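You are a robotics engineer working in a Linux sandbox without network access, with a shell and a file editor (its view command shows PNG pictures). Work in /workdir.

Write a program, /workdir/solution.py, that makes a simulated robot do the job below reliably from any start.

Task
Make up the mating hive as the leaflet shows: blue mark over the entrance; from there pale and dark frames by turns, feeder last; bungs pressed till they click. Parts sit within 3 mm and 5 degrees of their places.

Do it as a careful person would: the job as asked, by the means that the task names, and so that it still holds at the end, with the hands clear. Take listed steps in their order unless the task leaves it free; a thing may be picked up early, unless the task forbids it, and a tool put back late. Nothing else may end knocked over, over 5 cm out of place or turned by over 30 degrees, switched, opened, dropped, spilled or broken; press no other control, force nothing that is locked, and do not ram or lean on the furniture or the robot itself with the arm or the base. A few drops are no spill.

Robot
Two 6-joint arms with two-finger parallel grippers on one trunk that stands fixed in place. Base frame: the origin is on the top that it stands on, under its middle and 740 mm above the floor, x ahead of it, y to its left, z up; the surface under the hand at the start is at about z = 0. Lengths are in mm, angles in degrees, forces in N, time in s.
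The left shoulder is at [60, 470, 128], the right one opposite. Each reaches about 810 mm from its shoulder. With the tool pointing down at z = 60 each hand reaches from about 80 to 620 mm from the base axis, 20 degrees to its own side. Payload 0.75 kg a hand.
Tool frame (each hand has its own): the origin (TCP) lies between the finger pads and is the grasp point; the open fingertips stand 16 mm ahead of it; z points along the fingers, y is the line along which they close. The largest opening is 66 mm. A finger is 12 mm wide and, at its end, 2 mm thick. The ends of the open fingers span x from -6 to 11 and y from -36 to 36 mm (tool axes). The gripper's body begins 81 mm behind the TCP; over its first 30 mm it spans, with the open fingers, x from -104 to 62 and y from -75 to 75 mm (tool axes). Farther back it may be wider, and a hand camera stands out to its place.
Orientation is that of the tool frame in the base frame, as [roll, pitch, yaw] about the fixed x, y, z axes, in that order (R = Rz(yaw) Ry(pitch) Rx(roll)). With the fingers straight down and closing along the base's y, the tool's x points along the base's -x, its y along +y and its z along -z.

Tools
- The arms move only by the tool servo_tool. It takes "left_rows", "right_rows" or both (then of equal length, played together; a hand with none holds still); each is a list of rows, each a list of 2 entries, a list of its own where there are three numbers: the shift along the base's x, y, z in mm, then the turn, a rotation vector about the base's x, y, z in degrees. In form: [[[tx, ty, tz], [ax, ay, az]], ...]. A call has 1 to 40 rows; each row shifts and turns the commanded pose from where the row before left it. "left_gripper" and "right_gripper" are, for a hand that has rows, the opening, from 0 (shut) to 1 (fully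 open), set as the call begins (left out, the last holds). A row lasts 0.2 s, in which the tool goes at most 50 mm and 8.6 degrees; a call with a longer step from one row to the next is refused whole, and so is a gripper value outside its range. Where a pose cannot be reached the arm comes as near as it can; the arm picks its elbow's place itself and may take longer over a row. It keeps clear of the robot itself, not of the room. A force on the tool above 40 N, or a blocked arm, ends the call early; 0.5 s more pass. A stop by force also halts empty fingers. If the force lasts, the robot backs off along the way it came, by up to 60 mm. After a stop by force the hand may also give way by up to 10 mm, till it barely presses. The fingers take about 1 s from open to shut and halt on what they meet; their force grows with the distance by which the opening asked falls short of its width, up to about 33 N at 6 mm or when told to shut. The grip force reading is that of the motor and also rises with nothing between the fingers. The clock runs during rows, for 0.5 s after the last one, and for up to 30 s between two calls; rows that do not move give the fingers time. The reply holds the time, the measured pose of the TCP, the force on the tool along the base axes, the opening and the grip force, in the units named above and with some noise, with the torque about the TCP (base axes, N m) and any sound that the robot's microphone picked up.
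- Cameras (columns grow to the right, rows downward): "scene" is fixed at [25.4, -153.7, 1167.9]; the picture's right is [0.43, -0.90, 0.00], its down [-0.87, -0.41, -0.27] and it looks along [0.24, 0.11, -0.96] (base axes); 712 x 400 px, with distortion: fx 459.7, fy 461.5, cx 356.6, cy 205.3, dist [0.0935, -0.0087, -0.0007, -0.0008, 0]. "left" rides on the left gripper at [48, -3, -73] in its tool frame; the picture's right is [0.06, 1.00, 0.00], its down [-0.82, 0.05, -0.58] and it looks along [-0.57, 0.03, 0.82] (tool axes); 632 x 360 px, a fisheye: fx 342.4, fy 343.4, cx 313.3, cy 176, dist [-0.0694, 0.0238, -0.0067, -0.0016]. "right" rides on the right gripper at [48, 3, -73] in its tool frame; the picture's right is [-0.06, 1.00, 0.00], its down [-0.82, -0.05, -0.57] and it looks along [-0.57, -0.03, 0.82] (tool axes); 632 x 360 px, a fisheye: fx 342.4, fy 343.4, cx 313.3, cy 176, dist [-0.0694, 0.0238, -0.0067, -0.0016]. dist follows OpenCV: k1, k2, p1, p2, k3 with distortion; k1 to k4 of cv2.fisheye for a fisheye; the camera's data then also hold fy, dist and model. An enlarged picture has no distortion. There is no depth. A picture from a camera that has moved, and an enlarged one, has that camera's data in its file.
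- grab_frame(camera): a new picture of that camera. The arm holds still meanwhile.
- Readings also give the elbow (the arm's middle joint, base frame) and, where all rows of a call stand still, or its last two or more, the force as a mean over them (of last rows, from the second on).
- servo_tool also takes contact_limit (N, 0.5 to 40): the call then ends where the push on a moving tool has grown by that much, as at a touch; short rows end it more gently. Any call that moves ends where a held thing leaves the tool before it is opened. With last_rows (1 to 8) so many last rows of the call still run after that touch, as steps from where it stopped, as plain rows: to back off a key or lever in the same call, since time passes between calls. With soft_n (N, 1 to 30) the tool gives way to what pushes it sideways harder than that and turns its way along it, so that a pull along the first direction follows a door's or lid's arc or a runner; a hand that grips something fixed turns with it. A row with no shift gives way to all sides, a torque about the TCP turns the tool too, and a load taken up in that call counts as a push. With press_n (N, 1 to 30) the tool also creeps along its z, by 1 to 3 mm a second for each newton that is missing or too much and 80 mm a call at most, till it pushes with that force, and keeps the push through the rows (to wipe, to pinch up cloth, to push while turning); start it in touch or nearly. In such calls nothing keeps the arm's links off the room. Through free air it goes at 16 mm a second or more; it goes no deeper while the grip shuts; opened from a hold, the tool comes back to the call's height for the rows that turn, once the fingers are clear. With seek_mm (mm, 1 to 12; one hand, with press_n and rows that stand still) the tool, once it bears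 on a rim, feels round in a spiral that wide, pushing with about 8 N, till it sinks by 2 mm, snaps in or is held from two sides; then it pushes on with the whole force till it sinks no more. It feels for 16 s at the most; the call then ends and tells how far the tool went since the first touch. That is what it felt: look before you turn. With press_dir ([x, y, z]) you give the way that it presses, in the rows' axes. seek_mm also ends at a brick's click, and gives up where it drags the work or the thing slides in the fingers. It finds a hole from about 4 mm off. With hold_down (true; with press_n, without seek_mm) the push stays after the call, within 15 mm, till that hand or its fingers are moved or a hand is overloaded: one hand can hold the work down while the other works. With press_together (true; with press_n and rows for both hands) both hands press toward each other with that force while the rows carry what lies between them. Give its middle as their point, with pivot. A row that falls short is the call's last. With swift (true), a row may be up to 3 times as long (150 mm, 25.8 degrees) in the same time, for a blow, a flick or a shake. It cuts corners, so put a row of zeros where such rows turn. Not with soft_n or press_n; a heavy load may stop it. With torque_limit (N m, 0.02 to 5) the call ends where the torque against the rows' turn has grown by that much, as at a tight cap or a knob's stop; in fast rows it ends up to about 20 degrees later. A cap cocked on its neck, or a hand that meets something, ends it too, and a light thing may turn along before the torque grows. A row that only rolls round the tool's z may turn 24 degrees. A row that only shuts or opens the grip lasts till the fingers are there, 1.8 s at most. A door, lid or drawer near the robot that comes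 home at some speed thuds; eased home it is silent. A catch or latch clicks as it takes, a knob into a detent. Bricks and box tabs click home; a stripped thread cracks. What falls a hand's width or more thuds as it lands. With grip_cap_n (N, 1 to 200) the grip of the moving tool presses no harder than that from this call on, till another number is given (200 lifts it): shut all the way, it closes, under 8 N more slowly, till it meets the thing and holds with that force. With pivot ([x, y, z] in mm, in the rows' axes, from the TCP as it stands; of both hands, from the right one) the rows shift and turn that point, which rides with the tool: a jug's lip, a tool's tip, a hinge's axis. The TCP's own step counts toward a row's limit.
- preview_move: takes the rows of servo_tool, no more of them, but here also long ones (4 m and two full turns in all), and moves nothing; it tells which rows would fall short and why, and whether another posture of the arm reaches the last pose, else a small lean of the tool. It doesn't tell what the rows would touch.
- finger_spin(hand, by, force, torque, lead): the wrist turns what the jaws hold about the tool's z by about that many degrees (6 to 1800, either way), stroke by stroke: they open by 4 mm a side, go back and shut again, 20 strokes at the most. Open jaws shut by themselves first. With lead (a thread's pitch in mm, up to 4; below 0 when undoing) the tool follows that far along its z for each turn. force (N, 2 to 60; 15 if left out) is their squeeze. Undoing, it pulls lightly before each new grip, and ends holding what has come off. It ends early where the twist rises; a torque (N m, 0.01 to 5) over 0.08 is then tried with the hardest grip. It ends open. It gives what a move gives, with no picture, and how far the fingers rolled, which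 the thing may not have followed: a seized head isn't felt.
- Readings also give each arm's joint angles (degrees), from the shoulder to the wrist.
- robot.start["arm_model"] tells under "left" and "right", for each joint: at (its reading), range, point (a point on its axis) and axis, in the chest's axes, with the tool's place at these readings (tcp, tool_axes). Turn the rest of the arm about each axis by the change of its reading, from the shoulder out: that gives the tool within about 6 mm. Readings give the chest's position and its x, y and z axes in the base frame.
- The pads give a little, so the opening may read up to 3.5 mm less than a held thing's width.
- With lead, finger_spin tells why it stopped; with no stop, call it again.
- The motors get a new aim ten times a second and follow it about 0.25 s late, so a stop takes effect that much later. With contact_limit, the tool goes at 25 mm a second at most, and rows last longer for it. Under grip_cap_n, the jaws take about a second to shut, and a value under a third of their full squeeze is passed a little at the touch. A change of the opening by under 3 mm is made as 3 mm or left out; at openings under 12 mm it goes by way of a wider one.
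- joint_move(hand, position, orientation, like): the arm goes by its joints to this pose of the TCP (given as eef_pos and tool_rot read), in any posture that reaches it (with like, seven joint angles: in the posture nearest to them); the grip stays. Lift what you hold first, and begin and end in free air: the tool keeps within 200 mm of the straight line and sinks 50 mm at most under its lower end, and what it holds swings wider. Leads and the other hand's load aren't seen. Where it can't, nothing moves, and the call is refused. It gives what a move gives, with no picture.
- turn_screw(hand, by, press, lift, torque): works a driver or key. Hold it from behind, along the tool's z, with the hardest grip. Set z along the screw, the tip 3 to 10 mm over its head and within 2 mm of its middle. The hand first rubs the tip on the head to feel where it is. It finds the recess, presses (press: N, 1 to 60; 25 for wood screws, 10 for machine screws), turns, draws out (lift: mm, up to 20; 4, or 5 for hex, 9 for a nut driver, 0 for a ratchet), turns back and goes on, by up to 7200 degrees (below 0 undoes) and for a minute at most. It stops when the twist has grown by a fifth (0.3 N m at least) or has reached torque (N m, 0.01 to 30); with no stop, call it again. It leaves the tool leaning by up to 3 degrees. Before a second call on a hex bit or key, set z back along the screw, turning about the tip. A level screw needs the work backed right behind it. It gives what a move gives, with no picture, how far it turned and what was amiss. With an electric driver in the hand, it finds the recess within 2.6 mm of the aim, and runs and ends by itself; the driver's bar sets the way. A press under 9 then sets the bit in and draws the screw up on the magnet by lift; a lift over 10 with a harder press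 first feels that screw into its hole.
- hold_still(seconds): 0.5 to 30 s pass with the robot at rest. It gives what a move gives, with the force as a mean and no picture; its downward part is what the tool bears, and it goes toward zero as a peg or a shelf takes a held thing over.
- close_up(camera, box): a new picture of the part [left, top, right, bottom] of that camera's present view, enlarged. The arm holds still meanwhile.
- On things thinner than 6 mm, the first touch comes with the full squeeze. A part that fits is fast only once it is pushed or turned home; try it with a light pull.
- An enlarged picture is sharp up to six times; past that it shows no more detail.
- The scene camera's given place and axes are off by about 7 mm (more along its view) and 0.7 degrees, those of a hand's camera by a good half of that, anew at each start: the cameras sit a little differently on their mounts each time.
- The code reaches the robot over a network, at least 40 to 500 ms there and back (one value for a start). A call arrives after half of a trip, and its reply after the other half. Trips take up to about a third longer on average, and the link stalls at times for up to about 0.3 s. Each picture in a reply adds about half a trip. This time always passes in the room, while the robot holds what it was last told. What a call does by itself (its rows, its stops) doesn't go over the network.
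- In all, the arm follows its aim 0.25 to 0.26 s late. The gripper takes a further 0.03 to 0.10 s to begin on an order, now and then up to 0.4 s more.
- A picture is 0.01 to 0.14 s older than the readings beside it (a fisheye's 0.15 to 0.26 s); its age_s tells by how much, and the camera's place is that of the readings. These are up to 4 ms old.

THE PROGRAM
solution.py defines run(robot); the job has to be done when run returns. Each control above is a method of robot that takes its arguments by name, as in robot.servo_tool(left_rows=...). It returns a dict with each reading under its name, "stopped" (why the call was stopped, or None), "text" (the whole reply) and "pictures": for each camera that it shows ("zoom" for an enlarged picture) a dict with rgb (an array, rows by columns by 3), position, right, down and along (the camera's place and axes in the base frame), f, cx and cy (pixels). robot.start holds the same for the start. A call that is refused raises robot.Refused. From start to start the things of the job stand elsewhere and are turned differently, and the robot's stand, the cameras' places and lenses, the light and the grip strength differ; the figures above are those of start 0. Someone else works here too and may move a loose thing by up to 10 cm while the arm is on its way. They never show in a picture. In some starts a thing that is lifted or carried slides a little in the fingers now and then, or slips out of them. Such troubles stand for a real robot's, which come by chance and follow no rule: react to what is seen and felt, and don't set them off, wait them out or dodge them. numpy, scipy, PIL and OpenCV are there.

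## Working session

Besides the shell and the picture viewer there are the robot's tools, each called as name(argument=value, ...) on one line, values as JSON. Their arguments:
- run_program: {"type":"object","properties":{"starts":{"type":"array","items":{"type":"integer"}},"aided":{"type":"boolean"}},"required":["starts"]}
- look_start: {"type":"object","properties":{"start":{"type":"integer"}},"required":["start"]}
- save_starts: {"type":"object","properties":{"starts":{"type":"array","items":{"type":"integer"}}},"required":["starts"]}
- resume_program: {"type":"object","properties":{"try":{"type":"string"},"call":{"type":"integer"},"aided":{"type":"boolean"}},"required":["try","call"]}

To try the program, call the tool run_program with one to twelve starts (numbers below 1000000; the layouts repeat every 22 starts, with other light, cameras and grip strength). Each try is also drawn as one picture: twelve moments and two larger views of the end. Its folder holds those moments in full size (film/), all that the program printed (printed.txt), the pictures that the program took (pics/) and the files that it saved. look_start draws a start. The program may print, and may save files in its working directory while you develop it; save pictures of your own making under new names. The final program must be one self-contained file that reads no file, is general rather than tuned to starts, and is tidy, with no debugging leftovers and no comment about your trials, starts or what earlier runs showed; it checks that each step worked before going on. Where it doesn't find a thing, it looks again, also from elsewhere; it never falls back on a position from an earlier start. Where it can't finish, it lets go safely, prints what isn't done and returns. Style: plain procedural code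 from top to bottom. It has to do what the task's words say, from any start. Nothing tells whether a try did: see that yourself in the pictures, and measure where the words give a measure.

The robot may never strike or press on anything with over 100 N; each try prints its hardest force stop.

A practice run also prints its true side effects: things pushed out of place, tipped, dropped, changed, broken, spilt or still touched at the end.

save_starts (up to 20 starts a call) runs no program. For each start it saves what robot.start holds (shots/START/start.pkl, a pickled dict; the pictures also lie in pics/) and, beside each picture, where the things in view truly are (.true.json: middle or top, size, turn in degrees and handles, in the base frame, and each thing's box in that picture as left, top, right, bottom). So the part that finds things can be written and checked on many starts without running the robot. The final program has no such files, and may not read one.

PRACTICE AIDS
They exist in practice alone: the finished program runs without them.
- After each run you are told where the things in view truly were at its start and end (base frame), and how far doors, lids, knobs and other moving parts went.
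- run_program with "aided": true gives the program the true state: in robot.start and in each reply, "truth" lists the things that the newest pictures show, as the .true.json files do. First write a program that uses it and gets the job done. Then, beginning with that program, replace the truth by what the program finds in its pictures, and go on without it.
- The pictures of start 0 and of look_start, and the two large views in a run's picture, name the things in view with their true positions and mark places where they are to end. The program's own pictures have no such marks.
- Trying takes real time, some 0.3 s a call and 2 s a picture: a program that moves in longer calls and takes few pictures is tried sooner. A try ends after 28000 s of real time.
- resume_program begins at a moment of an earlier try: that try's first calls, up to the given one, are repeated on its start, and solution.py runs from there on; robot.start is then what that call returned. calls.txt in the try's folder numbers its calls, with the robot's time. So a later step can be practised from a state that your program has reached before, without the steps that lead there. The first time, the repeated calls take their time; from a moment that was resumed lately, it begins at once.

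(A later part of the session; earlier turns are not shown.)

```bash
cd /workdir && cat src/h_look* src/j_work* src/k_job*
```

```text
# ---------------------------------------------------------------------------
# Looking with the hands' cameras.
# ---------------------------------------------------------------------------

def travel(job, arm, goal):
    """Brings the arm to these joints by a clear route; an empty hand opens on the way."""
    for corner in route(job, arm, goal)[1:]:
        opening = {arm.hand + "_gripper": 1.0} if (corner == goal).all() and not arm.held else {}
        if np.abs(corner - arm.joints).max() > 0.5 or (opening and arm.width < FULL_OPENING - 2):
            drive(job, arm, np.linspace(arm.joints, corner, 12), 28 if arm.held else 42, **opening)


def screen_arms(job, view, camera):
    """Notes in a view where the arms stand in its way."""
    shapes = []
    for arm in job.arms.values():
        shapes += arm_shapes(arm)[2:3] if arm is view["arm"] else arm_shapes(arm)[:4]
    view["screens"] = [(form, inverse(camera) @ at) for form, at in shapes]
    return view


def hand_view(job, arm, close=False):
    """A new picture from a hand's camera, of its whole view or enlarged about the middle."""
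    if close:
        half = int(0.4 * arm.lens["f"])
        x, y = int(arm.lens["cx"]), int(arm.lens["cy"])
        picture = job.robot.close_up(camera=arm.hand, box=[x - half, y - half, x + half, y + half])["pictures"]["zoom"]
    else:
        picture = job.robot.grab_frame(camera=arm.hand)["pictures"][arm.hand]
    return screen_arms(job, dict(make_view(picture), arm=arm, joints=arm.joints), hand_at(arm) @ arm.mount)


def find_mount(arm, views):
    """Finds where the camera sits on its hand, from the open fingers in its pictures."""
    items = {"fingers": item(np.eye(4), None, finger_outline()), "camera": item(arm.given_mount, doubt_of(arm.given_mount, 3, 0.5))}
    shots = [(dict(view, screens=[]), "camera") for view in views]
    best_fit(shots, items, "camera", search(shots, items, "camera"), (8, 5, 3, 3))
    arm.mount = items["camera"]["at"]
    arm.lens = dict(views[0], screens=[(fingers(FULL_OPENING), inverse(arm.mount))])
    return items["camera"]


def camera_item(job, view):
    if view["arm"] is None:
        return item(job.scene_camera, doubt_of(job.scene_camera, 2, 0.2))
    camera, slopes = error_slopes(view["arm"], view["joints"])
    return item(camera, np.linalg.cholesky(2 * slopes @ view["arm"].covariance @ slopes.T + np.diag(spread(1.2, 0.35) ** 2)))


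def look(job, views, thing=None, doubt=None):
    """Finds the cameras, named by their numbers, from the firm things and then the thing itself, and notes the sightings."""
    items = {name: item(other.at, None, other.form, other.firm) for name, other in job.things.items()}
    shots = [(view, number) for number, view in enumerate(views)]
    for view, number in shots:
        items[number] = camera_item(job, view)
        fit([(view, number)], items, (8, 5, 3))
        if view["arm"] and items[number]["count"] > 60 and (len(view["arm"].sightings) < 3 or items[number]["score"] < 0.3):
            best_fit([(view, number)], items, number, [items[number]["at"]] + search([(view, number)], items, number, 4000))
    if thing:
        items[thing.name] = item(thing.at, doubt, thing.form)
        best_fit(shots, items, thing.name, [thing.at] + search(shots, items, thing.name, keep=3))
    fit(shots, items, (3, 2))
    for view, number in shots:
        if view["arm"] and items[number]["count"] > 60 and items[number]["score"] > 0.3:
            earlier = [sighting for sighting in view["arm"].sightings if sighting[0] is not view["joints"]]
            view["arm"].sightings = earlier + [(view["joints"], items[number]["at"], items[number]["covariance"])]
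            learn_errors(view["arm"])
    return items


def examine(job, views, thing, shift, turn, pivot=None):
    """Finds a thing that is within about shift mm and turn degrees of where it is believed to be. Returns how well it fits, or 0."""
    pivot = pose(carry(thing.at, thing.kind.middle)) if pivot is None else pivot
    result = look(job, views, thing, doubt_of(thing.at, shift, turn, pivot))[thing.name]
    if result["count"] < 20 or result["score"] < 0.3:
        return 0
    thing.at = result["at"]
    return result["score"]


def two_views(job, arm, watcher):
    return [hand_view(job, arm)] + ([hand_view(job, watcher, close=True)] if watcher else [])


def examine_held(job, arm, watcher):
    """Finds how the held part sits in the fingers."""
    thing, views = arm.held, two_views(job, arm, watcher)
    for scale in (1, 3):
        thing.at = hand_at(arm) @ arm.grip
        if examine(job, views, thing, np.multiply((2.5, 1.5, 2.5), scale), np.multiply((3, 4, 3), scale), hand_at(arm) @ pose(FINGERTIP)):
            arm.grip = inverse(hand_at(arm)) @ thing.at
            return


def views_of(job, arm, targets, count):
    """New views of these places from a hand's camera, in postures as unlike as can be."""
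    hands = []
    for target, heading, lean, distance in product(targets, range(0, 360, 20), (-35, -20, -5, 10), (260, 320, 380)):
        turn = hand_turn(heading, lean)
        hands.append(pose(target - turn @ carry(arm.mount, (0, 0, distance)), turn))
    options, spare = joints_to(arm, np.array(hands))
    options = options[(spare > 15) & (np.abs(options[:, 5]) < 130) & (np.array(hands)[:, 2, 3] > CRUISING_HEIGHT + 20)]
    options = np.array([joints for joints in options if room_around(job, arm, joints, 55) > 50]).reshape(-1, 6)
    distances = -np.abs(options - REST_JOINTS).sum(1)
    for number in range(min(count, len(options))):
        joints = options[distances.argmax()]
        travel(job, arm, joints)
        yield hand_view(job, arm)
        distances = np.minimum(distances if number else np.inf, np.linalg.norm((options - joints) * (2, 2, 2, 1, 1, 0.4), axis=1))


def calibrate(job):
    """Lets each hand look at the board from several sides, to learn where its camera sits and how its arm errs."""
    for arm in job.arms.values():
        views = [arm.lens]
        for view in views_of(job, arm, carry(job.things["board"].at, [(-30, -80, 30), (-30, 0, 30)]), 9):
            views.append(view)
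            if len(views) < 4:
                find_mount(arm, views)
            examine(job, [view], job.things["floor"], (1, 1, 0.2), (0.1, 0.1, 0.5))
            if len(arm.sightings) == 5:
                break
        if len(arm.sightings) < 2:
            raise Mishap(f"the {arm.hand} camera can't make out the board")
        travel(job, arm, REST_JOINTS)


# ---------------------------------------------------------------------------
# Taking a part up and setting it down.
# ---------------------------------------------------------------------------

def backed(at, by=APPROACH):
    return at @ pose((0, 0, -by))


def turned_like(part, at, other):
    """Of the poses in which a part looks as it does at this one, the nearest to another."""
    return min(at @ part.likenesses, key=lambda alike: gap(alike, other)[1])


def distrust(job, thing):
    """Has a part looked for again, as it may have been seen in error."""
    thing.false_places.append(carry(thing.at, thing.kind.middle))
    del job.things[thing.name]


def post_watcher(job, move):
    """Moves the other arm out of the way, to where it can watch the part being set down. Returns it if it can."""
    thing, arm, other = move.thing, move.arm, job.arms[OTHER[move.arm.hand]]
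    stations = [shifted(move.hand, (0, 0, thing.kind.mouth + 6)), shifted(move.hand, (0, 0, thing.kind.lift + 20)), backed(move.hand)]
    if not arm.held:
        stations += [thing.at @ move.grasp, backed(thing.at @ move.grasp), shifted(thing.at @ move.grasp, (0, 0, thing.kind.lift))]
    avoid = sum((arm_shapes(arm, joints_to(arm, at)[0])[:4] for at in stations), [])
    sights = [(thing.form, shifted(move.place, (0, 0, thing.kind.mouth + 6)))]
    joints = viewpoint(job, other, sights, avoid, (move.hand @ arm.mount)[:3, 2])
    goal = REST_JOINTS if joints is None else joints
    if goal is not other.joints:
        if apart(arm_shapes(other, goal), arm_shapes(arm), 70) < 60:
            travel(job, arm, REST_JOINTS)
        travel(job, other, goal)
    return None if joints is None else other


def check_hold(arm, width):
    if not max(width - 4, width / 2) < arm.width < width + 5:
        raise Mishap(f"the {arm.hand} hand doesn't hold the part")


def approach(job, move):
    """Brings the hand near the part and finds it there anew. Returns False if the move has to be planned again."""
    thing, arm, planned = move.thing, move.arm, move.thing.at
    travel(job, arm, joints_to(arm, backed(planned @ move.grasp))[0])
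    if not locate(job, hand_view(job, arm), thing, 130, 0.27):
        distrust(job, thing)
        return False
    thing.at = turned_like(thing.kind, thing.at, planned)
    if thing.form["drums"]:
        swing = Rotation.align_vectors([thing.at[:3, 2]], [planned[:3, 2]])[0].as_matrix()
        thing.at[:3, :3] = swing @ planned[:3, :3]
    shift, turn = gap(thing.at @ move.grasp, planned @ move.grasp)
    return shift < 8 and turn < 6


def take(job, move):
    """Grips the part and lifts it."""
    thing, arm, goal = move.thing, move.arm, move.thing.at @ move.grasp
    set_opening(job, arm, opening_for(move.width))
    glide(job, arm, backed(goal, 22), 16)
    settle(job, arm, backed(goal, 22), within=(1.5, 1.5, 3))
    glide(job, arm, goal, 8)
    settle(job, arm, goal, within=(1, 1, 1))
    set_opening(job, arm, 0)
    check_hold(arm, move.width)
    slip = inverse(hand_at(arm)) @ goal
    arm.held, arm.held_width, thing.home = thing, arm.width, thing.at
    arm.grip = pose(slip[:3, 3] * (1, 0, 1)) @ inverse(move.like_grasp)
    glide(job, arm, shifted(hand_at(arm), (0, 0, thing.kind.lift)), 12)
    check_hold(arm, move.width)


def line_up(job, move, watcher, offset, within):
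    """Looks at the held part, and brings it to this offset from its place."""
    arm = move.arm
    check_hold(arm, arm.held_width)
    examine_held(job, arm, watcher)
    if max(gap(move.place @ inverse(arm.grip), move.hand)) > 9:
        raise Mishap(f"the {arm.held.name} has slid in the fingers")
    settle(job, arm, shifted(move.place @ inverse(arm.grip), offset), carry(arm.grip, arm.held.kind.middle), within)


def lower(job, arm, goal, height):
    """Lowers the held part step by step from that height until it lags behind, and returns how far it stays above the goal."""
    middle, aside = carry(arm.grip, arm.held.kind.middle), np.zeros(2)
    for aim in np.linspace(height, 0, int(height / 6) + 2)[1:]:
        glide(job, arm, shifted(goal, (*aside, aim)), 6, free=False)
        miss = carry(hand_at(arm), middle) - carry(goal, middle)
        if miss[2] > aim + 6:
            break
        aside = np.clip(aside - 0.4 * miss[:2], -2, 2)
    else:
        bear_down(job, arm, carry(hand_at(arm), FINGERTIP), [3])
    return hand_at(arm)[2, 3] - goal[2, 3]


def let_go(job, arm):
    """Opens the fingers a little with the arm at ease, and draws them back."""
    arm.held.at, at = hand_at(arm) @ arm.grip, hand_at(arm)
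    relax(job, arm)
    arm.held = None
    set_opening(job, arm, opening_for(arm.width))
    glide(job, arm, backed(at), 14)


def put(job, move, watcher):
    """Carries the held part to its place, lines it up by sight, lowers it and lets go. Where it catches, it is tried a little aside."""
    arm, thing = move.arm, move.arm.held
    part, low = thing.kind, thing.kind.mouth + 6
    travel(job, arm, joints_to(arm, shifted(move.hand, (0, 0, part.lift)))[0])
    if part.lift > low + 24:
        line_up(job, move, watcher, (0, 0, part.lift), (2, 2, 4))
    for aside in ((0, 0), (0, 0), (0, 0.8), (0, -0.8), (1, 0), (-1, 0)):
        glide(job, arm, shifted(move.place @ inverse(arm.grip), (*aside, low)), 14)
        line_up(job, move, watcher, (*aside, low - 1), (0.5, 0.5, 3))
        proud = lower(job, arm, shifted(move.place @ inverse(arm.grip), (*aside, 0)), low - 1)
        if thing.form["drums"] and move.last and proud < 7:
            bear_down(job, arm, carry(hand_at(arm), FINGERTIP), (6, 10, 14))
        if proud < (7 if thing.form["drums"] else 2.5):
            return let_go(job, arm)
    raise Mishap(f"the {thing.name} doesn't go down into its place")


def press_home(job, arm, bung):
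    """Presses a bung that stands in its hole with the shut fingertips, until it clicks."""
    turn, top = hand_at(arm)[:3, :3], carry(bung.at, (0, 0, 22))
    tip = min((FINGERTIP + (side, 0, 0) for side in (-4, 4)), key=lambda corner: turn[2] @ corner)
    touch = pose(top - turn @ tip, turn)
    set_opening(job, arm, 0)
    glide(job, arm, shifted(touch, (0, 0, 10)), 14)
    settle(job, arm, shifted(touch, (0, 0, 6)), within=(2, 2, 3))
    glide(job, arm, touch, 5, free=False)
    bear_down(job, arm, top, range(4, 60, 4))
    relax(job, arm)
    glide(job, arm, backed(shifted(touch, (0, 0, 10))), 14)


# ---------------------------------------------------------------------------
# The job.
# ---------------------------------------------------------------------------

def begin(robot):
    job = SimpleNamespace(robot=robot, arms={hand: new_arm(hand) for hand in OTHER}, things={}, balances={}, clicked=False, mark_seen=False,
                          parts={name: new_thing(name, *step[:2]) for name, step in STEPS.items()},
                          scene_lens=make_view(robot.start["pictures"]["scene"]))
    job.scene_camera = job.scene_lens["given"]
    take_readings(job, robot.start)
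    for hand, arm in job.arms.items():
        view = make_view(robot.start["pictures"][hand])
        arm.given_mount, arm.order = inverse(read_tool(robot.start, hand)) @ view["given"], arm.joints + arm.lead.mean(0)
        find_mount(arm, [view])
    return job


def survey(job):
    """Finds the board and all parts, and calibrates the arms."""
    for arm in job.arms.values():
        travel(job, arm, PARKED_JOINTS)
        sync_order(job, arm)
    for heading in (-35, 5, 45):
        for arm in job.arms.values():
            travel(job, arm, np.r_[heading, PARKED_JOINTS[1:]])
        view = scene_view(job)
        if find_board(job, view):
            break
    else:
        raise Mishap("can't find the hive's floor")
    search_view(job, view, job.parts.values(), 0.3)
    calibrate(job)
    seek(job, list(job.parts.values()))


def place_of(job, thing):
    support, offset = STEPS[thing.name][2:]
    return job.things[support].at @ pose(offset)


def in_place(job, thing, proud=0.0):
    """Whether a part is in its place. A bung may stand proud by so much."""
    goal, middle = turned_like(thing.kind, place_of(job, thing), thing.at), pose(thing.kind.middle)
    if thing.form["drums"]:
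        x, y, z = (inverse(goal) @ thing.at)[:3, 3]
        return np.hypot(x, y) < 2.5 and -3 < z < 2.3 + proud and thing.at[:3, 2] @ goal[:3, 2] > np.cos((8 + 2 * proud) * DEG)
    shift, turn = gap(thing.at @ middle, goal @ middle)
    return shift < 2.4 and turn < 4


def inspect(job, thing, arm, watcher):
    """Finds a part that a hand has just left; seated, unless another pose fits clearly better. If it isn't there, it counts as lost."""
    views = two_views(job, arm, watcher)
    score = examine(job, views, thing, 2.5, 2.5)
    if not (score or locate(job, views[0], thing, 130, 0.27)):
        del job.things[thing.name]
        return False
    loose, seat = thing.at, turned_like(thing.kind, place_of(job, thing), thing.at)
    if score and not thing.form["drums"] and max(gap(loose, seat)) < 7:
        thing.at = seat
        if examine(job, views, thing, (0.6, 0.6, 0.3), (0.2, 0.2, 0.5)) < score - 0.12:
            thing.at = loose
    return True


def next_move(job, thing):
    """The next move toward a part's place. Where no hand can get at the part, the nearest loose one is moved out of the way."""
    held = [arm.held for arm in job.arms.values() if arm.held]
    move = plan_move(job, thing, [place_of(job, thing)]) if all(other is thing for other in held) else None
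    loose = held or [other for other in job.parts.values() if not (other is thing or other.done or other.hangs)]
    if loose and not move:
        neighbour = min(loose, key=lambda other: apart([(thing.form, thing.at)], [(other.form, other.at)], 500))
        spots = [at for at in resting_places(job, neighbour) if neighbour is thing or apart([(neighbour.form, at)], [(thing.form, thing.at)], 80) > 70]
        move = plan_move(job, neighbour, spots)
    if not move:
        raise Mishap(f"no hand can bring the {thing.name} to its place")
    return move


def advance(job, thing):
    """Makes one move toward a part's place, or presses it home. Returns whether it is then seen to be in place."""
    seek(job, list(job.parts.values()))
    move = next_move(job, thing)
    arm, watcher, moved = move.arm, post_watcher(job, move), move.thing
    if not arm.held and not approach(job, move):
        return False
    moved.setbacks.append(move.hold)
    if not arm.held and not (moved is thing and in_place(job, thing, proud=6)):
        job.clicked = False
        take(job, move)
    elif not arm.held and thing.form["drums"] and inspect(job, thing, arm, watcher):
        press_home(job, arm, thing)
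    if arm.held:
        put(job, move, watcher)
    return inspect(job, moved, arm, watcher) and moved is thing and in_place(job, thing, proud=1.5 if job.clicked else -1)


def recover(job):
    """After a mishap: a part that has left the fingers counts as lost, and a hand that is near something draws back."""
    take_readings(job, job.robot.hold_still(seconds=1))
    for arm in job.arms.values():
        if arm.held and arm.width < arm.held_width / 2:
            job.things.pop(arm.held.name).at = hand_at(arm) @ arm.grip
            arm.held = None
        with suppress(Mishap, job.robot.Refused):
            if room_around(job, arm, arm.joints) < 15:
                if not arm.held:
                    set_opening(job, arm, opening_for(max(arm.width, 20)))
                glide(job, arm, shifted(hand_at(arm), (0, 0, arm.held.kind.lift)) if arm.held else backed(hand_at(arm), 40), free=False)
            sync_order(job, arm)


def install(job, thing):
    """Brings one part to its place, trying again after whatever goes wrong on the way."""
    job.clicked, troubles = False, []
    for _ in range(16):
        try:
            if advance(job, thing):
                thing.done, thing.firm = True, thing.form is BODY or thing.form is COVER
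                return
        except (Mishap, job.robot.Refused) as mishap:
            troubles.append(str(mishap))
            recover(job)
            if troubles.count(str(mishap)) > 3:
                raise
            if troubles.count(str(mishap)) > 1 and thing.name in job.things and not any(arm.held for arm in job.arms.values()):
                distrust(job, thing)
    raise Mishap(f"the {thing.name} doesn't come to sit in its place")


def stand_down(job):
    """Sets down whatever a hand still holds, where it came from or else right below, and brings both arms to rest."""
    for arm in job.arms.values():
        with suppress(Mishap, job.robot.Refused):
            move = arm.held and plan_move(job, arm.held, [arm.held.home])
            if move:
                put(job, move, None)
        with suppress(Mishap, job.robot.Refused):
            if arm.held:
                height = carry(hand_at(arm) @ arm.grip, arm.held.form["corners"])[:, 2].min()
                lower(job, arm, shifted(hand_at(arm), (0, 0, -height)), height)
                let_go(job, arm)
    for arm in job.arms.values():
        with suppress(Mishap, job.robot.Refused):
            travel(job, arm, REST_JOINTS)


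def run(robot):
    job, steps = begin(robot), list(STEPS)
    try:
        survey(job)
        while steps:
            install(job, job.parts[steps[0]])
            steps.pop(0)
    except (Mishap, robot.Refused) as mishap:
        print(f"Not done: {', '.join(steps)} ({mishap}).")
    stand_down(job)
```

```bash
cd /workdir && cat src/i_survey*; cat devhook.py x7.py
```

```text
# ---------------------------------------------------------------------------
# Finding the things.
# ---------------------------------------------------------------------------

WORK_AREA = box(30, 630, -630, 630, 0, 110)


def stitched(pictures):
    """One picture from several enlargements of the same camera's view."""
    f = pictures[0]["f"]
    corners = np.array([[(np.array(corner) - (p["cx"], p["cy"])) * f / p["f"] for corner in ((0, 0), p["rgb"].shape[1::-1])] for p in pictures])
    centre, size = -corners.min((0, 1)), np.ptp(corners, axis=(0, 1)).astype(int)
    total = 0
    for picture in pictures:
        scale = f / picture["f"]
        inside = cv2.distanceTransform(np.pad(np.ones(np.subtract(picture["rgb"].shape[:2], 2), np.uint8), 1), cv2.DIST_L1, 3)[..., None]
        warp = np.c_[scale * np.eye(2), centre - scale * np.array([picture["cx"], picture["cy"]])]
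        total = total + cv2.warpAffine(np.dstack([picture["rgb"] * inside, inside]), warp, tuple(size))
    return dict(pictures[0], rgb=total[..., :3] / np.maximum(total[..., 3:], 1e-6), cx=centre[0], cy=centre[1])


def scene_view(job):
    """A new, enlarged picture of the work area from the scene camera."""
    lens = job.scene_lens
    pixels = to_pixels(lens, carry(inverse(lens["given"]), WORK_AREA))
    low, high = np.clip([pixels.min(0), pixels.max(0)], 0, lens["size"])
    zoom = np.clip(1.05 * np.linalg.norm(lens["given"][:3, 3] - WORK_AREA.mean(0)) / lens["f"], 1.5, 5)
    tile = np.minimum(lens["size"] / zoom, high - low)
    corners = product(*map(np.linspace, low, high - tile, np.ceil((high - low - 10) / (tile - 10)).astype(int)))
    pictures = [job.robot.close_up(camera="scene", box=[int(x) for x in np.r_[corner, corner + tile]])["pictures"]["zoom"] for corner in corners]
    return screen_arms(job, dict(make_view(stitched(pictures)), arm=None), job.scene_camera)


def camera_of(job, view):
    """The pose of a view's camera, found from the firm things. The view's colours are then balanced on the board's top."""
    if "camera" not in view:
        fitted = look(job, [view])[0]["at"]
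        view["camera"] = camera_item(job, view)["at"] if view["arm"] else fitted
        points = carry(job.things["board"].at, list(product(range(-150, 151, 20), range(-430, 431, 20), [9.5])))
        pixels, shown = in_sight(view, view["camera"], points, known(job))
        source = view["arm"].hand if view["arm"] else "scene"
        if shown.sum() > 40:
            job.balances[source] = (BOARD_COLOUR / np.maximum(np.median(sample(view["rgb"], pixels[shown]), 0), 40)).astype(np.float32)
        view["balance"] = job.balances.get(source, view["balance"])
    return view["camera"]


def colouring_of(view, camera, thing, others=()):
    """Where the thing's colour is near in a view, except on those of the other things that have much the same colour."""
    likeness = cv2.blur(tint(view, thing.colour), (3, 3))
    for other in others:
        if other is not thing and (other.colour == thing.colour or {other.colour, thing.colour} == {"white", "pale"}):
            for corners in carry(inverse(camera) @ other.at, other.form["corners"]).reshape(-1, 8, 3):
                if corners[:, 2].min() > 20:
                    cv2.fillConvexPoly(likeness, cv2.convexHull(to_pixels(view, corners).astype(np.int32)), 0)
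    return cv2.dilate(likeness, np.ones((9, 9), np.uint8))


def spots_near(job, thing, radius):
    """A grid of places in the work area, within the radius of where the thing was, each on top of whatever is there."""
    low, size = WORK_AREA.min(0)[:2], np.ptp(WORK_AREA, axis=0)[:2].astype(int)
    heights = np.zeros(size[::-1], np.float32)
    solids = [solid for form, at in obstacles(job, but=[thing.name]) for solid in carry(at, form["corners"]).reshape(-1, 8, 3)]
    for solid in sorted(solids, key=lambda solid: solid[:, 2].max()):
        cv2.fillConvexPoly(heights, cv2.convexHull((solid[:, :2] - low).astype(np.int32)), solid[:, 2].max())
    step = 8 if np.ptp(thing.form["corners"], axis=0).max() > 150 else 5 if radius > 200 else 3
    rows, columns = np.mgrid[:size[1]:step, :size[0]:step].reshape(2, -1)
    spots = np.c_[columns + low[0], rows + low[1], heights[rows, columns]]
    middle = np.zeros(3) if thing.at is None else carry(thing.at, thing.kind.middle)
    return spots[(np.linalg.norm(spots[:, :2] - middle[:2], axis=1) < radius) & (spots[:, 2] < 168)]


def top_edges(form, turn):
    """About 40 points and directions on the edges that show from anywhere above a shape so turned; short sides get more than their share."""
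    eyes = [turn.T @ eye for eye in product((-3000, 3000), (-3000, 3000), [7000])]
    kept = np.flatnonzero(~np.any([hidden(eye, form["points"], [(form, np.eye(4))]) for eye in eyes], axis=0))
    shares = np.cumsum(((form["ways"][kept] @ form["ways"][kept].T) ** 2).sum(1) ** -0.6)
    kept = kept[np.searchsorted(shares, np.linspace(0, shares[-1], 40, endpoint=False))]
    return form["points"][kept], form["ways"][kept]


def likely_poses(view, camera, part, colouring, spots, keep):
    """The poses, resting on the spots, in which a part's top edges best meet edges of its colour; the likeliest first."""
    layers, choices = nearness(view, 5) * colouring, []
    lifted = carry(inverse(camera), spots + (0, 0, part.middle[2]))
    size = 2 * int(np.ptp(part.form["corners"], axis=0).max() * view["f"] / np.median(np.abs(lifted[:, 2])) / 3) + 1
    spots = spots[(lifted[:, 2] > 20) & (sample(cv2.blur(colouring, (size, size)), to_pixels(view, lifted)) > 0.1)]
    for rest in part.rests[:2] if len(spots) else ():
        points, ways = top_edges(part.form, rest)
        yaws = range(0, 180, 5) if np.ptp(points @ rest[:2].T, axis=0).max() > 40 else [0] if rest is UPRIGHT else range(0, 180, 20)
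        stances = np.array([rest_on(part, np.zeros(3), spin("z", yaw) @ rest) for yaw in yaws])
        poses, values = np.tile(np.eye(4), (len(spots), 1, 1)), []
        for stance in stances:
            poses[:] = stance
            poses[:, :3, 3] += spots
            values.append(rewards(view, inverse(camera) @ poses, points, ways, layers))
        stance_of, value = np.argmax(values, 0), np.max(values, 0)
        for _ in range(keep):
            best = value.argmax()
            choices.append((value[best], shifted(stances[stance_of[best]], spots[best])))
            value[np.linalg.norm(spots - spots[best], axis=1) < 25] = -1
    choices.sort(key=lambda choice: -choice[0])
    return [at for value, at in choices if value > max(0.08, 0.5 * choices[0][0])]


def plainness(view, camera, form, at, screens, colouring):
    """The share of a shape's edges that a view shows with its colour, in the directions in which it shows the fewest and the most."""
    points, ways = outline(view, camera, form, at, screens)
    if len(points) < 0.15 * len(form["points"]):
        return 0, 0
    pixels, normals = traces(view, inverse(camera) @ at, points, ways)
    offsets, merits = find_edges(view, pixels, normals, 2)
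    shown = (merits * np.exp(-0.5 * (offsets / 1.5) ** 2)).max(1) * sample(colouring, pixels)
    return eigvalsh((normals.T * shown) @ normals, normals.T @ normals + 2 * np.eye(2))


def credibility(view, camera, thing, at, screens):
    """Less than 1 where other things would largely hide a thing, or where the picture hasn't its colour within its outline."""
    points = carry(at, thing.form["points"])
    share = 1 - hidden(camera[:3, 3], points[~hidden(camera[:3, 3], points, [(thing.form, at)])], screens).mean()
    solids = thing.form["corners"].reshape(-1, 8, 3)
    pixels, shown = in_sight(view, camera, carry(at, (2 * solids.mean(1, keepdims=True) + solids).reshape(-1, 3) / 3), screens)
    colour = sample(tint(view, thing.colour), pixels[shown]).sum() / max(shown.sum(), 1)
    return min(share / 0.65, 1) ** 2 * min(colour / 0.25, 1)


def other_ways_up(part, at):
    """The poses in which a part would fill about the same room as it does at this one."""
    middle, size = pose(part.middle), np.ptp(part.form["corners"], axis=0)
    turns = [turn for turn in Rotation.create_group("O").as_matrix() if np.abs(np.abs(turn) @ size - size).max() < 11]
    options = []
    for option in [at] + [at @ middle @ pose(turn=turn) @ inverse(middle) for turn in turns]:
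        rests = any(option[2, :3] @ rest[2] > 0.6 for rest in part.rests)
        if rests and all(gap(option, other @ like)[1] > 20 for other in options for like in part.likenesses):
            options.append(option)
    return options


def levelled(job, part, at):
    """The pose turned about its middle, so that the part would lie firmly on the table, on the board or across its edge."""
    middle = pose(carry(at, part.middle))
    for _ in range(2):
        points = carry(at, part.form["hull"])
        ground = 9 * (np.abs(carry(inverse(job.things["board"].at), points)[:, :2]) < (158, 438)).all(1)
        x, y, z = (points - middle[:3, 3]).T
        lowest = linprog([1, 0, 0], -np.c_[np.ones(len(x)), y, -x], z - ground, bounds=[(None, None), (-0.3, 0.3), (-0.3, 0.3)])
        at = nudged(middle, np.r_[0, 0, 0, lowest.x[1:], 0]) @ inverse(middle) @ at
    return at


def fit_resting(job, view, thing, guess):
    """Fits a thing to a view, from a guess; lying firmly, unless it clearly leans."""
    part, form, tilt = thing.kind, thing.form, 20 if thing.form["drums"] else 5
    items = {0: item(view["camera"]), **{name: item(other.at, None, other.form, False) for name, other in job.things.items()}}
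    items[thing.name] = free = item(guess, doubt_of(guess, (5, 5, 3), (tilt, tilt, 3), pose(carry(guess, part.middle))), form)
    best_fit([(view, 0)], items, thing.name, [guess] + search([(view, 0)], items, thing.name, 600, 1), (8, 5, 3, 2))
    if free["score"] < 0.25:
        return free
    starts = [levelled(job, part, at) for at in (free["at"], guess)]
    items[thing.name] = level = item(starts[0], doubt_of(starts[0], (4, 4, 2), (0.3, 0.3, 3), pose(carry(starts[0], part.middle))), form)
    best_fit([(view, 0)], items, thing.name, starts, (5, 3, 2))
    return level if level["score"] > free["score"] - 0.1 else free


def plainest(job, view, thing, radius):
    """The best fit of a resting thing to a view, within the radius of where it was, and how plain it is.

    It is plainer where it is expected, and less plain where it looks small or was once seen in error."""
    camera, part, screens = camera_of(job, view), thing.kind, known(job, but=[thing.name])
    even_in_shade, unclaimed = np.minimum(2.5 * colouring_of(view, camera, thing), 1), colouring_of(view, camera, thing, job.things.values())
    expected = [] if thing.at is None else [thing.at]
    expected += [at for at in free_slots(job, thing, rack_slots(job) + hive_slots(job)) if thing.at is None or 3 < gap(at, thing.at)[0] < radius]

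    def judged(guess):
        result = fit_resting(job, view, thing, guess)
        middle = carry(result["at"], part.middle)
        as_expected = any(np.linalg.norm(middle - carry(at, part.middle)) < 9 for at in expected)
        fewest, most = plainness(view, camera, thing.form, result["at"], screens, even_in_shade if as_expected else unclaimed)
        plain = (fewest + 0.35 * most * as_expected) / max(1, np.linalg.norm(middle - camera[:3, 3]) / view["f"]) ** 0.6
        plain *= 1 if as_expected else credibility(view, camera, thing, result["at"], screens) * min(result["score"] / 0.45, 1)
        plain *= 0.65 ** sum(np.linalg.norm(middle - place) < 20 for place in thing.false_places)
        return dict(result, plain=plain * (apart([(thing.form, result["at"])], screens + [(TABLE, np.eye(4))], 0) > -10))

    guesses = expected + likely_poses(view, camera, part, unclaimed, spots_near(job, thing, radius), 4)
    best = max(map(judged, guesses), key=lambda result: result["plain"], default={"plain": 0})
    if best["plain"] < 0.1:
        return best
    results = [best, *map(judged, other_ways_up(part, best["at"])[1:])]
    way_up = max(results, key=lambda result: (result["score"] - 0.22) * result["count"] * (result["plain"] > 0.5 * best["plain"]))
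    return dict(way_up, plain=best["plain"])


def locate(job, view, thing, radius, least):
    """Enters a thing among the known ones if a view shows it at least that plainly."""
    best = plainest(job, view, thing, radius)
    if best["plain"] < least:
        return False
    turned_round = thing.form is BODY and thing.at is not None and gap(best["at"], thing.at)[1] > 90
    thing.at, job.things[thing.name] = best["at"] @ pose(turn=BACK if turned_round else UPRIGHT), thing
    if thing.form is BODY:
        read_mark(job, view, thing)
    return True


def read_mark(job, view, body):
    """Turns the body's pose so that its blue mark is at -x, if the view shows either end."""
    camera, patch = camera_of(job, view), np.array(list(product([-104], (-8, 0, 8), (46, 52, 58))))
    ends = [body.at, body.at @ pose(turn=BACK)]
    for end, other_end in (ends, ends[::-1]):
        pixels, shown = in_sight(view, camera, carry(end, patch), known(job))
        if shown.all() and unit(carry(inverse(end), camera[:3, 3]) - patch[4])[0] < -0.15:
            colour = np.median(sample(view["rgb"] * view["balance"], pixels), 0)
            blue, white = colour[2] > 1.3 * colour[0] + 5, colour[2] < 1.1 * colour[0] and colour.sum() > 280
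            if blue or (white and not job.mark_seen):
                body.at, job.mark_seen = end if blue else other_end, True


def rack_slots(job):
    return [job.things["board"].at @ pose((x, RACK_Y, 12.5)) for x in RACK_SLOTS]


def hive_slots(job):
    return [job.things["body"].at @ pose((x, 0, 12)) for x in HIVE_SLOTS if job.parts["body"].firm]


def free_slots(job, thing, slots):
    """Those of the slots in which no other frame hangs. Parts that don't hang have none."""
    taken = [other.at for other in job.things.values() if other.hangs and other is not thing]
    return [at for at in slots if thing.hangs and all(gap(at, other)[0] > 12 for other in taken)]


def new_thing(name, part, colour):
    return SimpleNamespace(name=name, kind=KINDS.get(part), form=KINDS[part].form if part else BOARD, colour=colour,
                           hangs=part in ("frame", "feeder"), at=None, home=None, done=False, firm=False, false_places=[], setbacks=[])


def find_board(job, view):
    """Finds the floor and the board under it. All places are reckoned from them, so they also fix the scene camera's pose."""
    floor, board, given = new_thing("floor", "floor", "green"), new_thing("board", None, None), view["given"]
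    for guess in likely_poses(view, given, floor.kind, colouring_of(view, given, floor), spots_near(job, floor, 2000), 4):
        outcomes = []
        for at in (guess, guess @ pose(turn=BACK)):
            items = {"floor": item(at @ pose((-0.7, 0, 9)), None, FLOOR), "board": item(at, None, BOARD),
                     0: item(given, doubt_of(given, (10, 10, 10), (0.8, 0.8, 2), at)),
                     **{("frame", x): item(at @ pose((x, RACK_Y, 12.5)), None, FRAME) for x in RACK_SLOTS}}
            outcomes.append((best_fit([(view, 0)], items, 0, search([(view, 0)], items, 0, 4000), (8, 5, 3, 2)), items))
        items = max(outcomes, key=lambda outcome: outcome[0])[1]
        if min(items[0]["score"], items["floor"]["score"]) > 0.35 and items["floor"]["count"] > 200:
            seen_from = inverse(items["board"]["at"]) @ items[0]["at"]
            apparent = given @ inverse(seen_from)
            ray = apparent[:3, 3] - given[:3, 3]
            board.at = pose(apparent[:3, 3] - 0.7 * ray * apparent[2, 3] / ray[2], spin("z", yaw_of(apparent)))
            board.at[2, 3] = 0
            floor.at, job.scene_camera, board.firm, floor.firm = board.at @ pose((-0.7, 0, 9)), board.at @ seen_from, True, True
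            job.things.update(board=board, floor=floor)
            return True
    return False


def read_rack(job, view):
    """Tells the frames in the rack apart, if the view shows them all: the feeder is the reddest, and the pale ones are the brightest."""
    camera, hung = camera_of(job, view), rack_slots(job)
    bar = [(0, y, 70) for y in (-45, -35, -25, 25, 35, 45)] + [(0, y, 85.5) for y in (-8, 0, 8)]
    sights = [in_sight(view, camera, carry(at, bar), [(FRAME, other) for other in hung]) for at in hung]
    if min(shown.sum() for _, shown in sights) < 5:
        return
    red, green, blue = np.log([np.median(sample(view["rgb"] * view["balance"], pixels[shown]), 0) + 1 for pixels, shown in sights]).T
    redness = red - 2 * green + blue
    darkest_first = [slot for slot in np.argsort(green) if slot != redness.argmax()]
    steps = np.diff(green[darkest_first])
    if np.diff(np.sort(redness))[-1] > 0.06 and steps.argmax() == 2 and steps[2] > 0.1 and (red - blue).min() > 0:
        frames = [thing for thing in job.parts.values() if thing.hangs]
        for thing, slot in zip(frames, [redness.argmax(), *sorted(darkest_first[:3]), *sorted(darkest_first[3:])]):
            thing.at, job.things[thing.name] = hung[slot], thing


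def missing(job, things):
    return [thing for thing in things if thing.name not in job.things or (thing.form is BODY and not job.mark_seen)]


def search_view(job, view, things, least):
    """Looks for things in a view. The big ones come first, and of those the plainest, lest one be taken for another."""
    frames = [thing for thing in job.parts.values() if thing.hangs]
    if all(frame.at is None for frame in frames):
        read_rack(job, view)
    waiting = [thing for thing in missing(job, things) if not thing.hangs or thing.at is not None or least < 0.3]
    big = [thing for thing in waiting if np.ptp(thing.form["corners"], axis=0).max() > 150]
    ranks = {thing.name: -plainest(job, view, thing, np.inf)["plain"] for thing in big if len(big) > 1}
    for thing in sorted(waiting, key=lambda thing: ranks.get(thing.name, 1)):
        locate(job, view, thing, np.inf, least)


def lookouts(job, things):
    """New views of the work area: from the scene camera, from the hands of where the things last were, and from the hands all round."""
    for arm in job.arms.values():
        travel(job, arm, PARKED_JOINTS)
    yield scene_view(job)
    for arm, thing in product(job.arms.values(), things):
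        if thing.at is not None and missing(job, [thing]):
            yield from views_of(job, arm, [carry(thing.at, thing.kind.middle)], 3)
            travel(job, arm, PARKED_JOINTS)
    for arm in job.arms.values():
        for heading in (0, 25, 50, 75):
            travel(job, arm, np.array([heading, -20.0, 75, 0, 110, 0]))
            yield hand_view(job, arm)
        travel(job, arm, REST_JOINTS)
    yield scene_view(job)


def seek(job, things):
    """Looks from ever other places until all these things are found."""
    for least in (0.3, 0.27, 0.2):
        for view in lookouts(job, things) if missing(job, things) else ():
            search_view(job, view, things, least)
            if not missing(job, things):
                return
        for thing in missing(job, things):
            thing.false_places.clear()
    if missing(job, things):
        raise Mishap("can't find the " + ", ".join(thing.name for thing in missing(job, things)))
# practice only: logging hooks, appended to hive.py
def snap(job):
    import copy
    kn=lambda t:None if t.kind is None else next(k for k,v in KINDS.items() if v is t.kind)
    th=lambda t:dict({k:copy.deepcopy(v) for k,v in vars(t).items() if k not in('kind','form')},kind=kn(t))
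    lens=lambda v:{a:b for a,b in v.items() if a not in('distances','nearness','gx','gy','rgb','screens','arm')}
    return dict(things={n:th(t) for n,t in {**job.parts,**job.things}.items()},known=list(job.things),
        arms={h:{k:(v.name if k=='held' and v else lens(v) if k=='lens' else copy.deepcopy(v)) for k,v in vars(x).items()} for h,x in job.arms.items()},
        rest={k:(lens(v) if k=='scene_lens' else copy.deepcopy(v)) for k,v in vars(job).items() if k not in('robot','arms','things','parts')})
def unsnap(robot,st):
    job=SimpleNamespace(robot=robot,arms={},**st['rest']); T={}
    for n,t in st['things'].items():
        k=KINDS.get(STEPS[n][0] if n in STEPS else t['kind']); T[n]=SimpleNamespace(**dict(vars(new_thing(n,STEPS[n][0] if n in STEPS else None,None)),**dict(t,kind=k,form=k.form if k else BOARD)))
    job.parts={n:T[n] for n in STEPS}; job.things={n:T[n] for n in st['known']}
    for h,x in st['arms'].items():
        arm=job.arms[h]=SimpleNamespace(**dict(vars(new_arm(h)),**dict(x,held=T[x['held']] if x['held'] else None)))
        arm.lens=dict(arm.lens,screens=[(fingers(FULL_OPENING),inverse(arm.mount))])
        if 'rgb' not in arm.lens: arm.lens['rgb']=None
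    return job
def restore(robot,path):
    import pickle
    st=pickle.load(open(path,'rb')); DEV.calls=st['calls']; return unsnap(robot,st)
def overlay(view,camera,things,focus):
    im=np.clip(view['rgb'],0,255).astype(np.uint8)[...,::-1].copy()
    for n,(form,at,seen) in things.items():
        if seen:
            p,w=outline(view,camera,form,at,[(f,a) for m,(f,a,_) in things.items() if m!=n])
            if len(p):
                for q in traces(view,inverse(camera)@at,p,w)[0]: cv2.circle(im,tuple(np.round(q*16).astype(int)),11,(255,0,255) if n==focus else (255,160,0),-1,cv2.LINE_AA,4)
    return im
def hook(robot,seconds):
    import sys,time,pickle,traceback; sys.path.insert(0,'/workdir')
    import dev; dev.watchdog(seconds); G=globals(); S=SimpleNamespace(n=0,t0=time.time(),calls=0,push=0,w=0,notes=[],depth=0); G['DEV']=S
    log=open('log.txt','w')
    def wrap(name):
        def deco(f):
            old=G[name]; G[name]=lambda *a,**k:f(old,*a,**k)
        return deco
    def say(*a): print(f'[{time.time()-S.t0:4.0f} c{S.calls}]',*a,file=log,flush=True)
    G['say']=say
    for m in ('servo_tool','joint_move','grab_frame','close_up','preview_move','hold_still'):
        def count(m=m,old=getattr(robot,m)):
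            def f(**k):
                try: r=old(**k)
                except robot.Refused as e: say('   REFUSED',m,str(e)[:200]); raise
                finally: S.calls+=1
                S.last=r
                if r.get('heard'): say('   SOUND',r['heard'])
                if r.get('stopped'): say('   STOPPED',r['stopped'],'|',r['text'][:300].replace('\n',' '))
                return r
            return f
        setattr(robot,m,count())
    def dump(job,views,**more):
        S.n+=1
        pickle.dump(dict(snap(job),views=[dict({k:v for k,v in view.items() if k not in('rgb','gx','gy','distances','nearness','screens')},arm=view['arm'] and view['arm'].hand) for view in views],**more),open(f'st{S.n:03d}.pkl','wb'))
        return S.n
    @wrap('hand_view')
    def _(old,*a,**k):
        v=old(*a,**k); v['call']=S.calls; return v
    @wrap('scene_view')
    def _(old,job):
        v=old(job); v['call']=S.calls; return v
    @wrap('stitched')
    def _(old,pics):
        p=old(pics); cv2.imwrite(f'mosaic{S.calls}.png',np.clip(p['rgb'],0,255).astype(np.uint8)[...,::-1]); return p
    @wrap('look')
    def _(old,job,views,thing=None,doubt=None):
        before=[v['arm'] and hand_at(v['arm']) for v in views]; at=thing.at if thing else None
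        n=dump(job,views,thing=thing and thing.name,doubt=doubt)
        items=old(job,views,thing,doubt); out=f'  look{n}'
        for i,v in enumerate(views):
            if thing: cv2.imwrite(f'ov{n:03d}_{i}.jpg',overlay(v,items[i]['at'],{k:(t['form'],t['at'],t['seen']) for k,t in items.items() if t['form']},thing.name))
            out+=f" {v['arm'].hand[0] if v['arm'] else 's'}:{items[i]['count']}/{items[i]['score']:.2f}"
            if v['arm']: e=twist_to(hand_at(v['arm']),before[i]); out+=f" d{np.linalg.norm(e[:3]):.1f}/{np.linalg.norm(e[3:])/DEG:.1f}"
        if thing:
            r=items[thing.name]; e=twist_to(r['at'],at); out+=f" | {thing.name} {r['count']}/{r['score']:.2f} at{r['at'][:3,3].round(1)} d{e[:3].round(1)}{(e[3:]/DEG).round(1)}"
        say(out); return items
    @wrap('plainest')
    def _(old,*a):
        S.best=old(*a); return S.best
    @wrap('locate')
    def _(old,job,view,thing,radius,least):
        camera_of(job,view); at=thing.at; n=dump(job,[view],thing=thing.name,radius=radius,least=least); ok=old(job,view,thing,radius,least); b=S.best; out=''
        if 'at' in b:
            m=carry(b['at'],thing.kind.middle); out=f"{b['count']}/{b['score']:.2f} mid{m.round(1)} up{b['at'][2,:3].round(2)} yaw{yaw_of(b['at']):.0f}"+('' if at is None else f" d{(m-carry(at,thing.kind.middle)).round(1)}")
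            if view['arm']: cv2.imwrite(f'ov{n:03d}_0.jpg',overlay(view,view['camera'],{**{k:(t.form,t.at,t.firm) for k,t in job.things.items()},thing.name:(thing.form,b['at'],True)},thing.name))
        say(f"  locate{n}",view['arm'].hand[0] if view['arm'] else 's',thing.name,radius,ok,f"plain {b['plain']:.2f}",out,'mark' if thing.form is BODY and job.mark_seen else ''); return ok
    @wrap('find_board')
    def _(old,job,view):
        dump(job,[view]); ok=old(job,view); say('board',ok,ok and job.things['board'].at[:2,3].round(1),ok and round(yaw_of(job.things['board'].at),1)); return ok
    @wrap('read_rack')
    def _(old,job,view):
        old(job,view); say('rack',''.join(t.name[0] for t in sorted((t for t in job.things.values() if t.hangs),key=lambda t:t.at[0,3])))
    @wrap('plan_move')
    def _(old,job,thing,goals):
        n=dump(job,[],thing=thing.name,goals=goals); m=old(job,thing,goals)
        if not m: say(f'PLAN{n}',thing.name,'none'); return m
        z=m.hand[:3,2]; zt=(thing.at@m.grasp)[:3,2]
        say(f'PLAN{n}',thing.name,m.arm.hand,'held' if m.arm.held else '','w',m.width,'tip',carry(m.grasp,FINGERTIP).round(),f"roll {np.degrees(np.arcsin((thing.at@m.grasp)[2,1])):.0f} lean {np.degrees(np.arccos(-zt[2])):.0f}>{np.degrees(np.arccos(-z[2])):.0f}@{np.degrees(np.arctan2(z[1],z[0])):.0f} cam{'under' if m.hand[2,0]<0 else 'top'}",'goal' if m.last else 'REST',m.place[:3,3].round(1)); return m
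    @wrap('settle')
    def _(old,job,arm,goal,point=FINGERTIP,within=(.6,.6,1.5),**k):
        c=S.calls; old(job,arm,goal,point,within,**k); e=carry(hand_at(arm),point)-carry(goal,point)
        if (np.abs(e)>within).any(): say('   unsettled',e.round(1),round(gap(hand_at(arm),goal)[1],1))
    @wrap('lower')
    def _(old,job,arm,goal,*a,**k):
        mid=carry(arm.grip,arm.held.kind.middle); S.steps=[]; S.err=lambda:(carry(hand_at(arm),mid)-carry(goal,mid)).round(1); e0=S.err()
        try: r=old(job,arm,goal,*a,**k)
        finally: st=S.steps; S.steps=None
        e=twist_to(hand_at(arm),goal); say('   lower',' '.join(','.join(f'{x:g}' for x in v) for v in [e0]+st+[S.err()]),(e[3:]/DEG).round(1),'F',S.last.get(arm.hand+'_force'),'w',arm.width); return r
    @wrap('check_hold')
    def _(old,arm,width):
        if abs(arm.width-S.w)>0.25: say('   width',arm.width,'of',width)
        S.w=arm.width; old(arm,width)
    @wrap('drive')
    def _(old,job,arm,path,pace=30.0,free=True,**k):
        rec=dict(c=S.calls,hand=arm.hand,held=arm.held and arm.held.name,path=np.array(path),q0=arm.joints,o0=arm.order,lead=arm.lead.copy(),free=free,pace=pace,by=[f.name for f in traceback.extract_stack() if f.name not in('_','<lambda>','f')][-3:])
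        r=old(job,arm,path,pace,free,**k)
        with open('drives.pkl','ab') as f: pickle.dump(dict(rec,q1=arm.joints,o1=arm.order,F=r[arm.hand+'_force']),f)
        if getattr(S,'steps',None) is not None: S.steps.append(S.err())
        if np.abs(arm.joints-path[-1]).max()>3: say('   OFF',arm.hand,(arm.joints-path[-1]).round(1))
        return r
    @wrap('send')
    def _(old,job,arm,orders,**k):
        r=old(job,arm,orders,**k)
        if S.push: S.push.append(f"{np.round(r[arm.hand+'_force']).astype(int)}{twist_to(hand_at(arm),S.push[0])[:3].round(1)}")
        return r
    @wrap('bear_down')
    def _(old,job,arm,point,forces):
        S.push=[hand_at(arm)] if len(forces)>1 else 0
        try: old(job,arm,point,forces)
        finally:
            if S.push: say('    push',*S.push[1:])
            S.push=0
    @wrap('advance')
    def _(old,job,thing):
        S.moves+=1
        try: return old(job,thing)
        except (Mishap,robot.Refused) as e:
            say('MISHAP',e,'@',[f.name for f in traceback.extract_tb(e.__traceback__) if f.name not in('_','<lambda>','f')]); S.notes.append(f'{thing.name}: {str(e)[:70]}'); raise
    def save(job,tag):
        pickle.dump(dict(snap(job),calls=S.calls),open(f"ck_{tag.replace(' ','_')}.pkl",'wb')); say('CHECKPOINT',tag,'call',S.calls)
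    @wrap('install')
    def _(old,job,thing):
        save(job,thing.name); S.moves=0; old(job,thing)
        e=twist_to(thing.at,min(place_of(job,thing)@thing.kind.likenesses,key=lambda a:gap(a,thing.at)[1])); say('DONE',thing.name,S.moves,e[:3].round(1),(e[3:]/DEG).round(1))
        if S.moves>1: S.notes.append(f'{thing.name} x{S.moves}')
    return S
def resume(robot,path,first):
    job=restore(robot,path); steps=list(STEPS)
    for name in steps[steps.index(first):]: install(job,job.parts[name])
    stand_down(job)
real_run=run
def run(robot):
    import time
    S=hook(robot,2400)
    try: real_run(robot)
    finally: print('calls',S.calls,'secs',round(time.time()-S.t0),'; '.join(S.notes)[:600])
```

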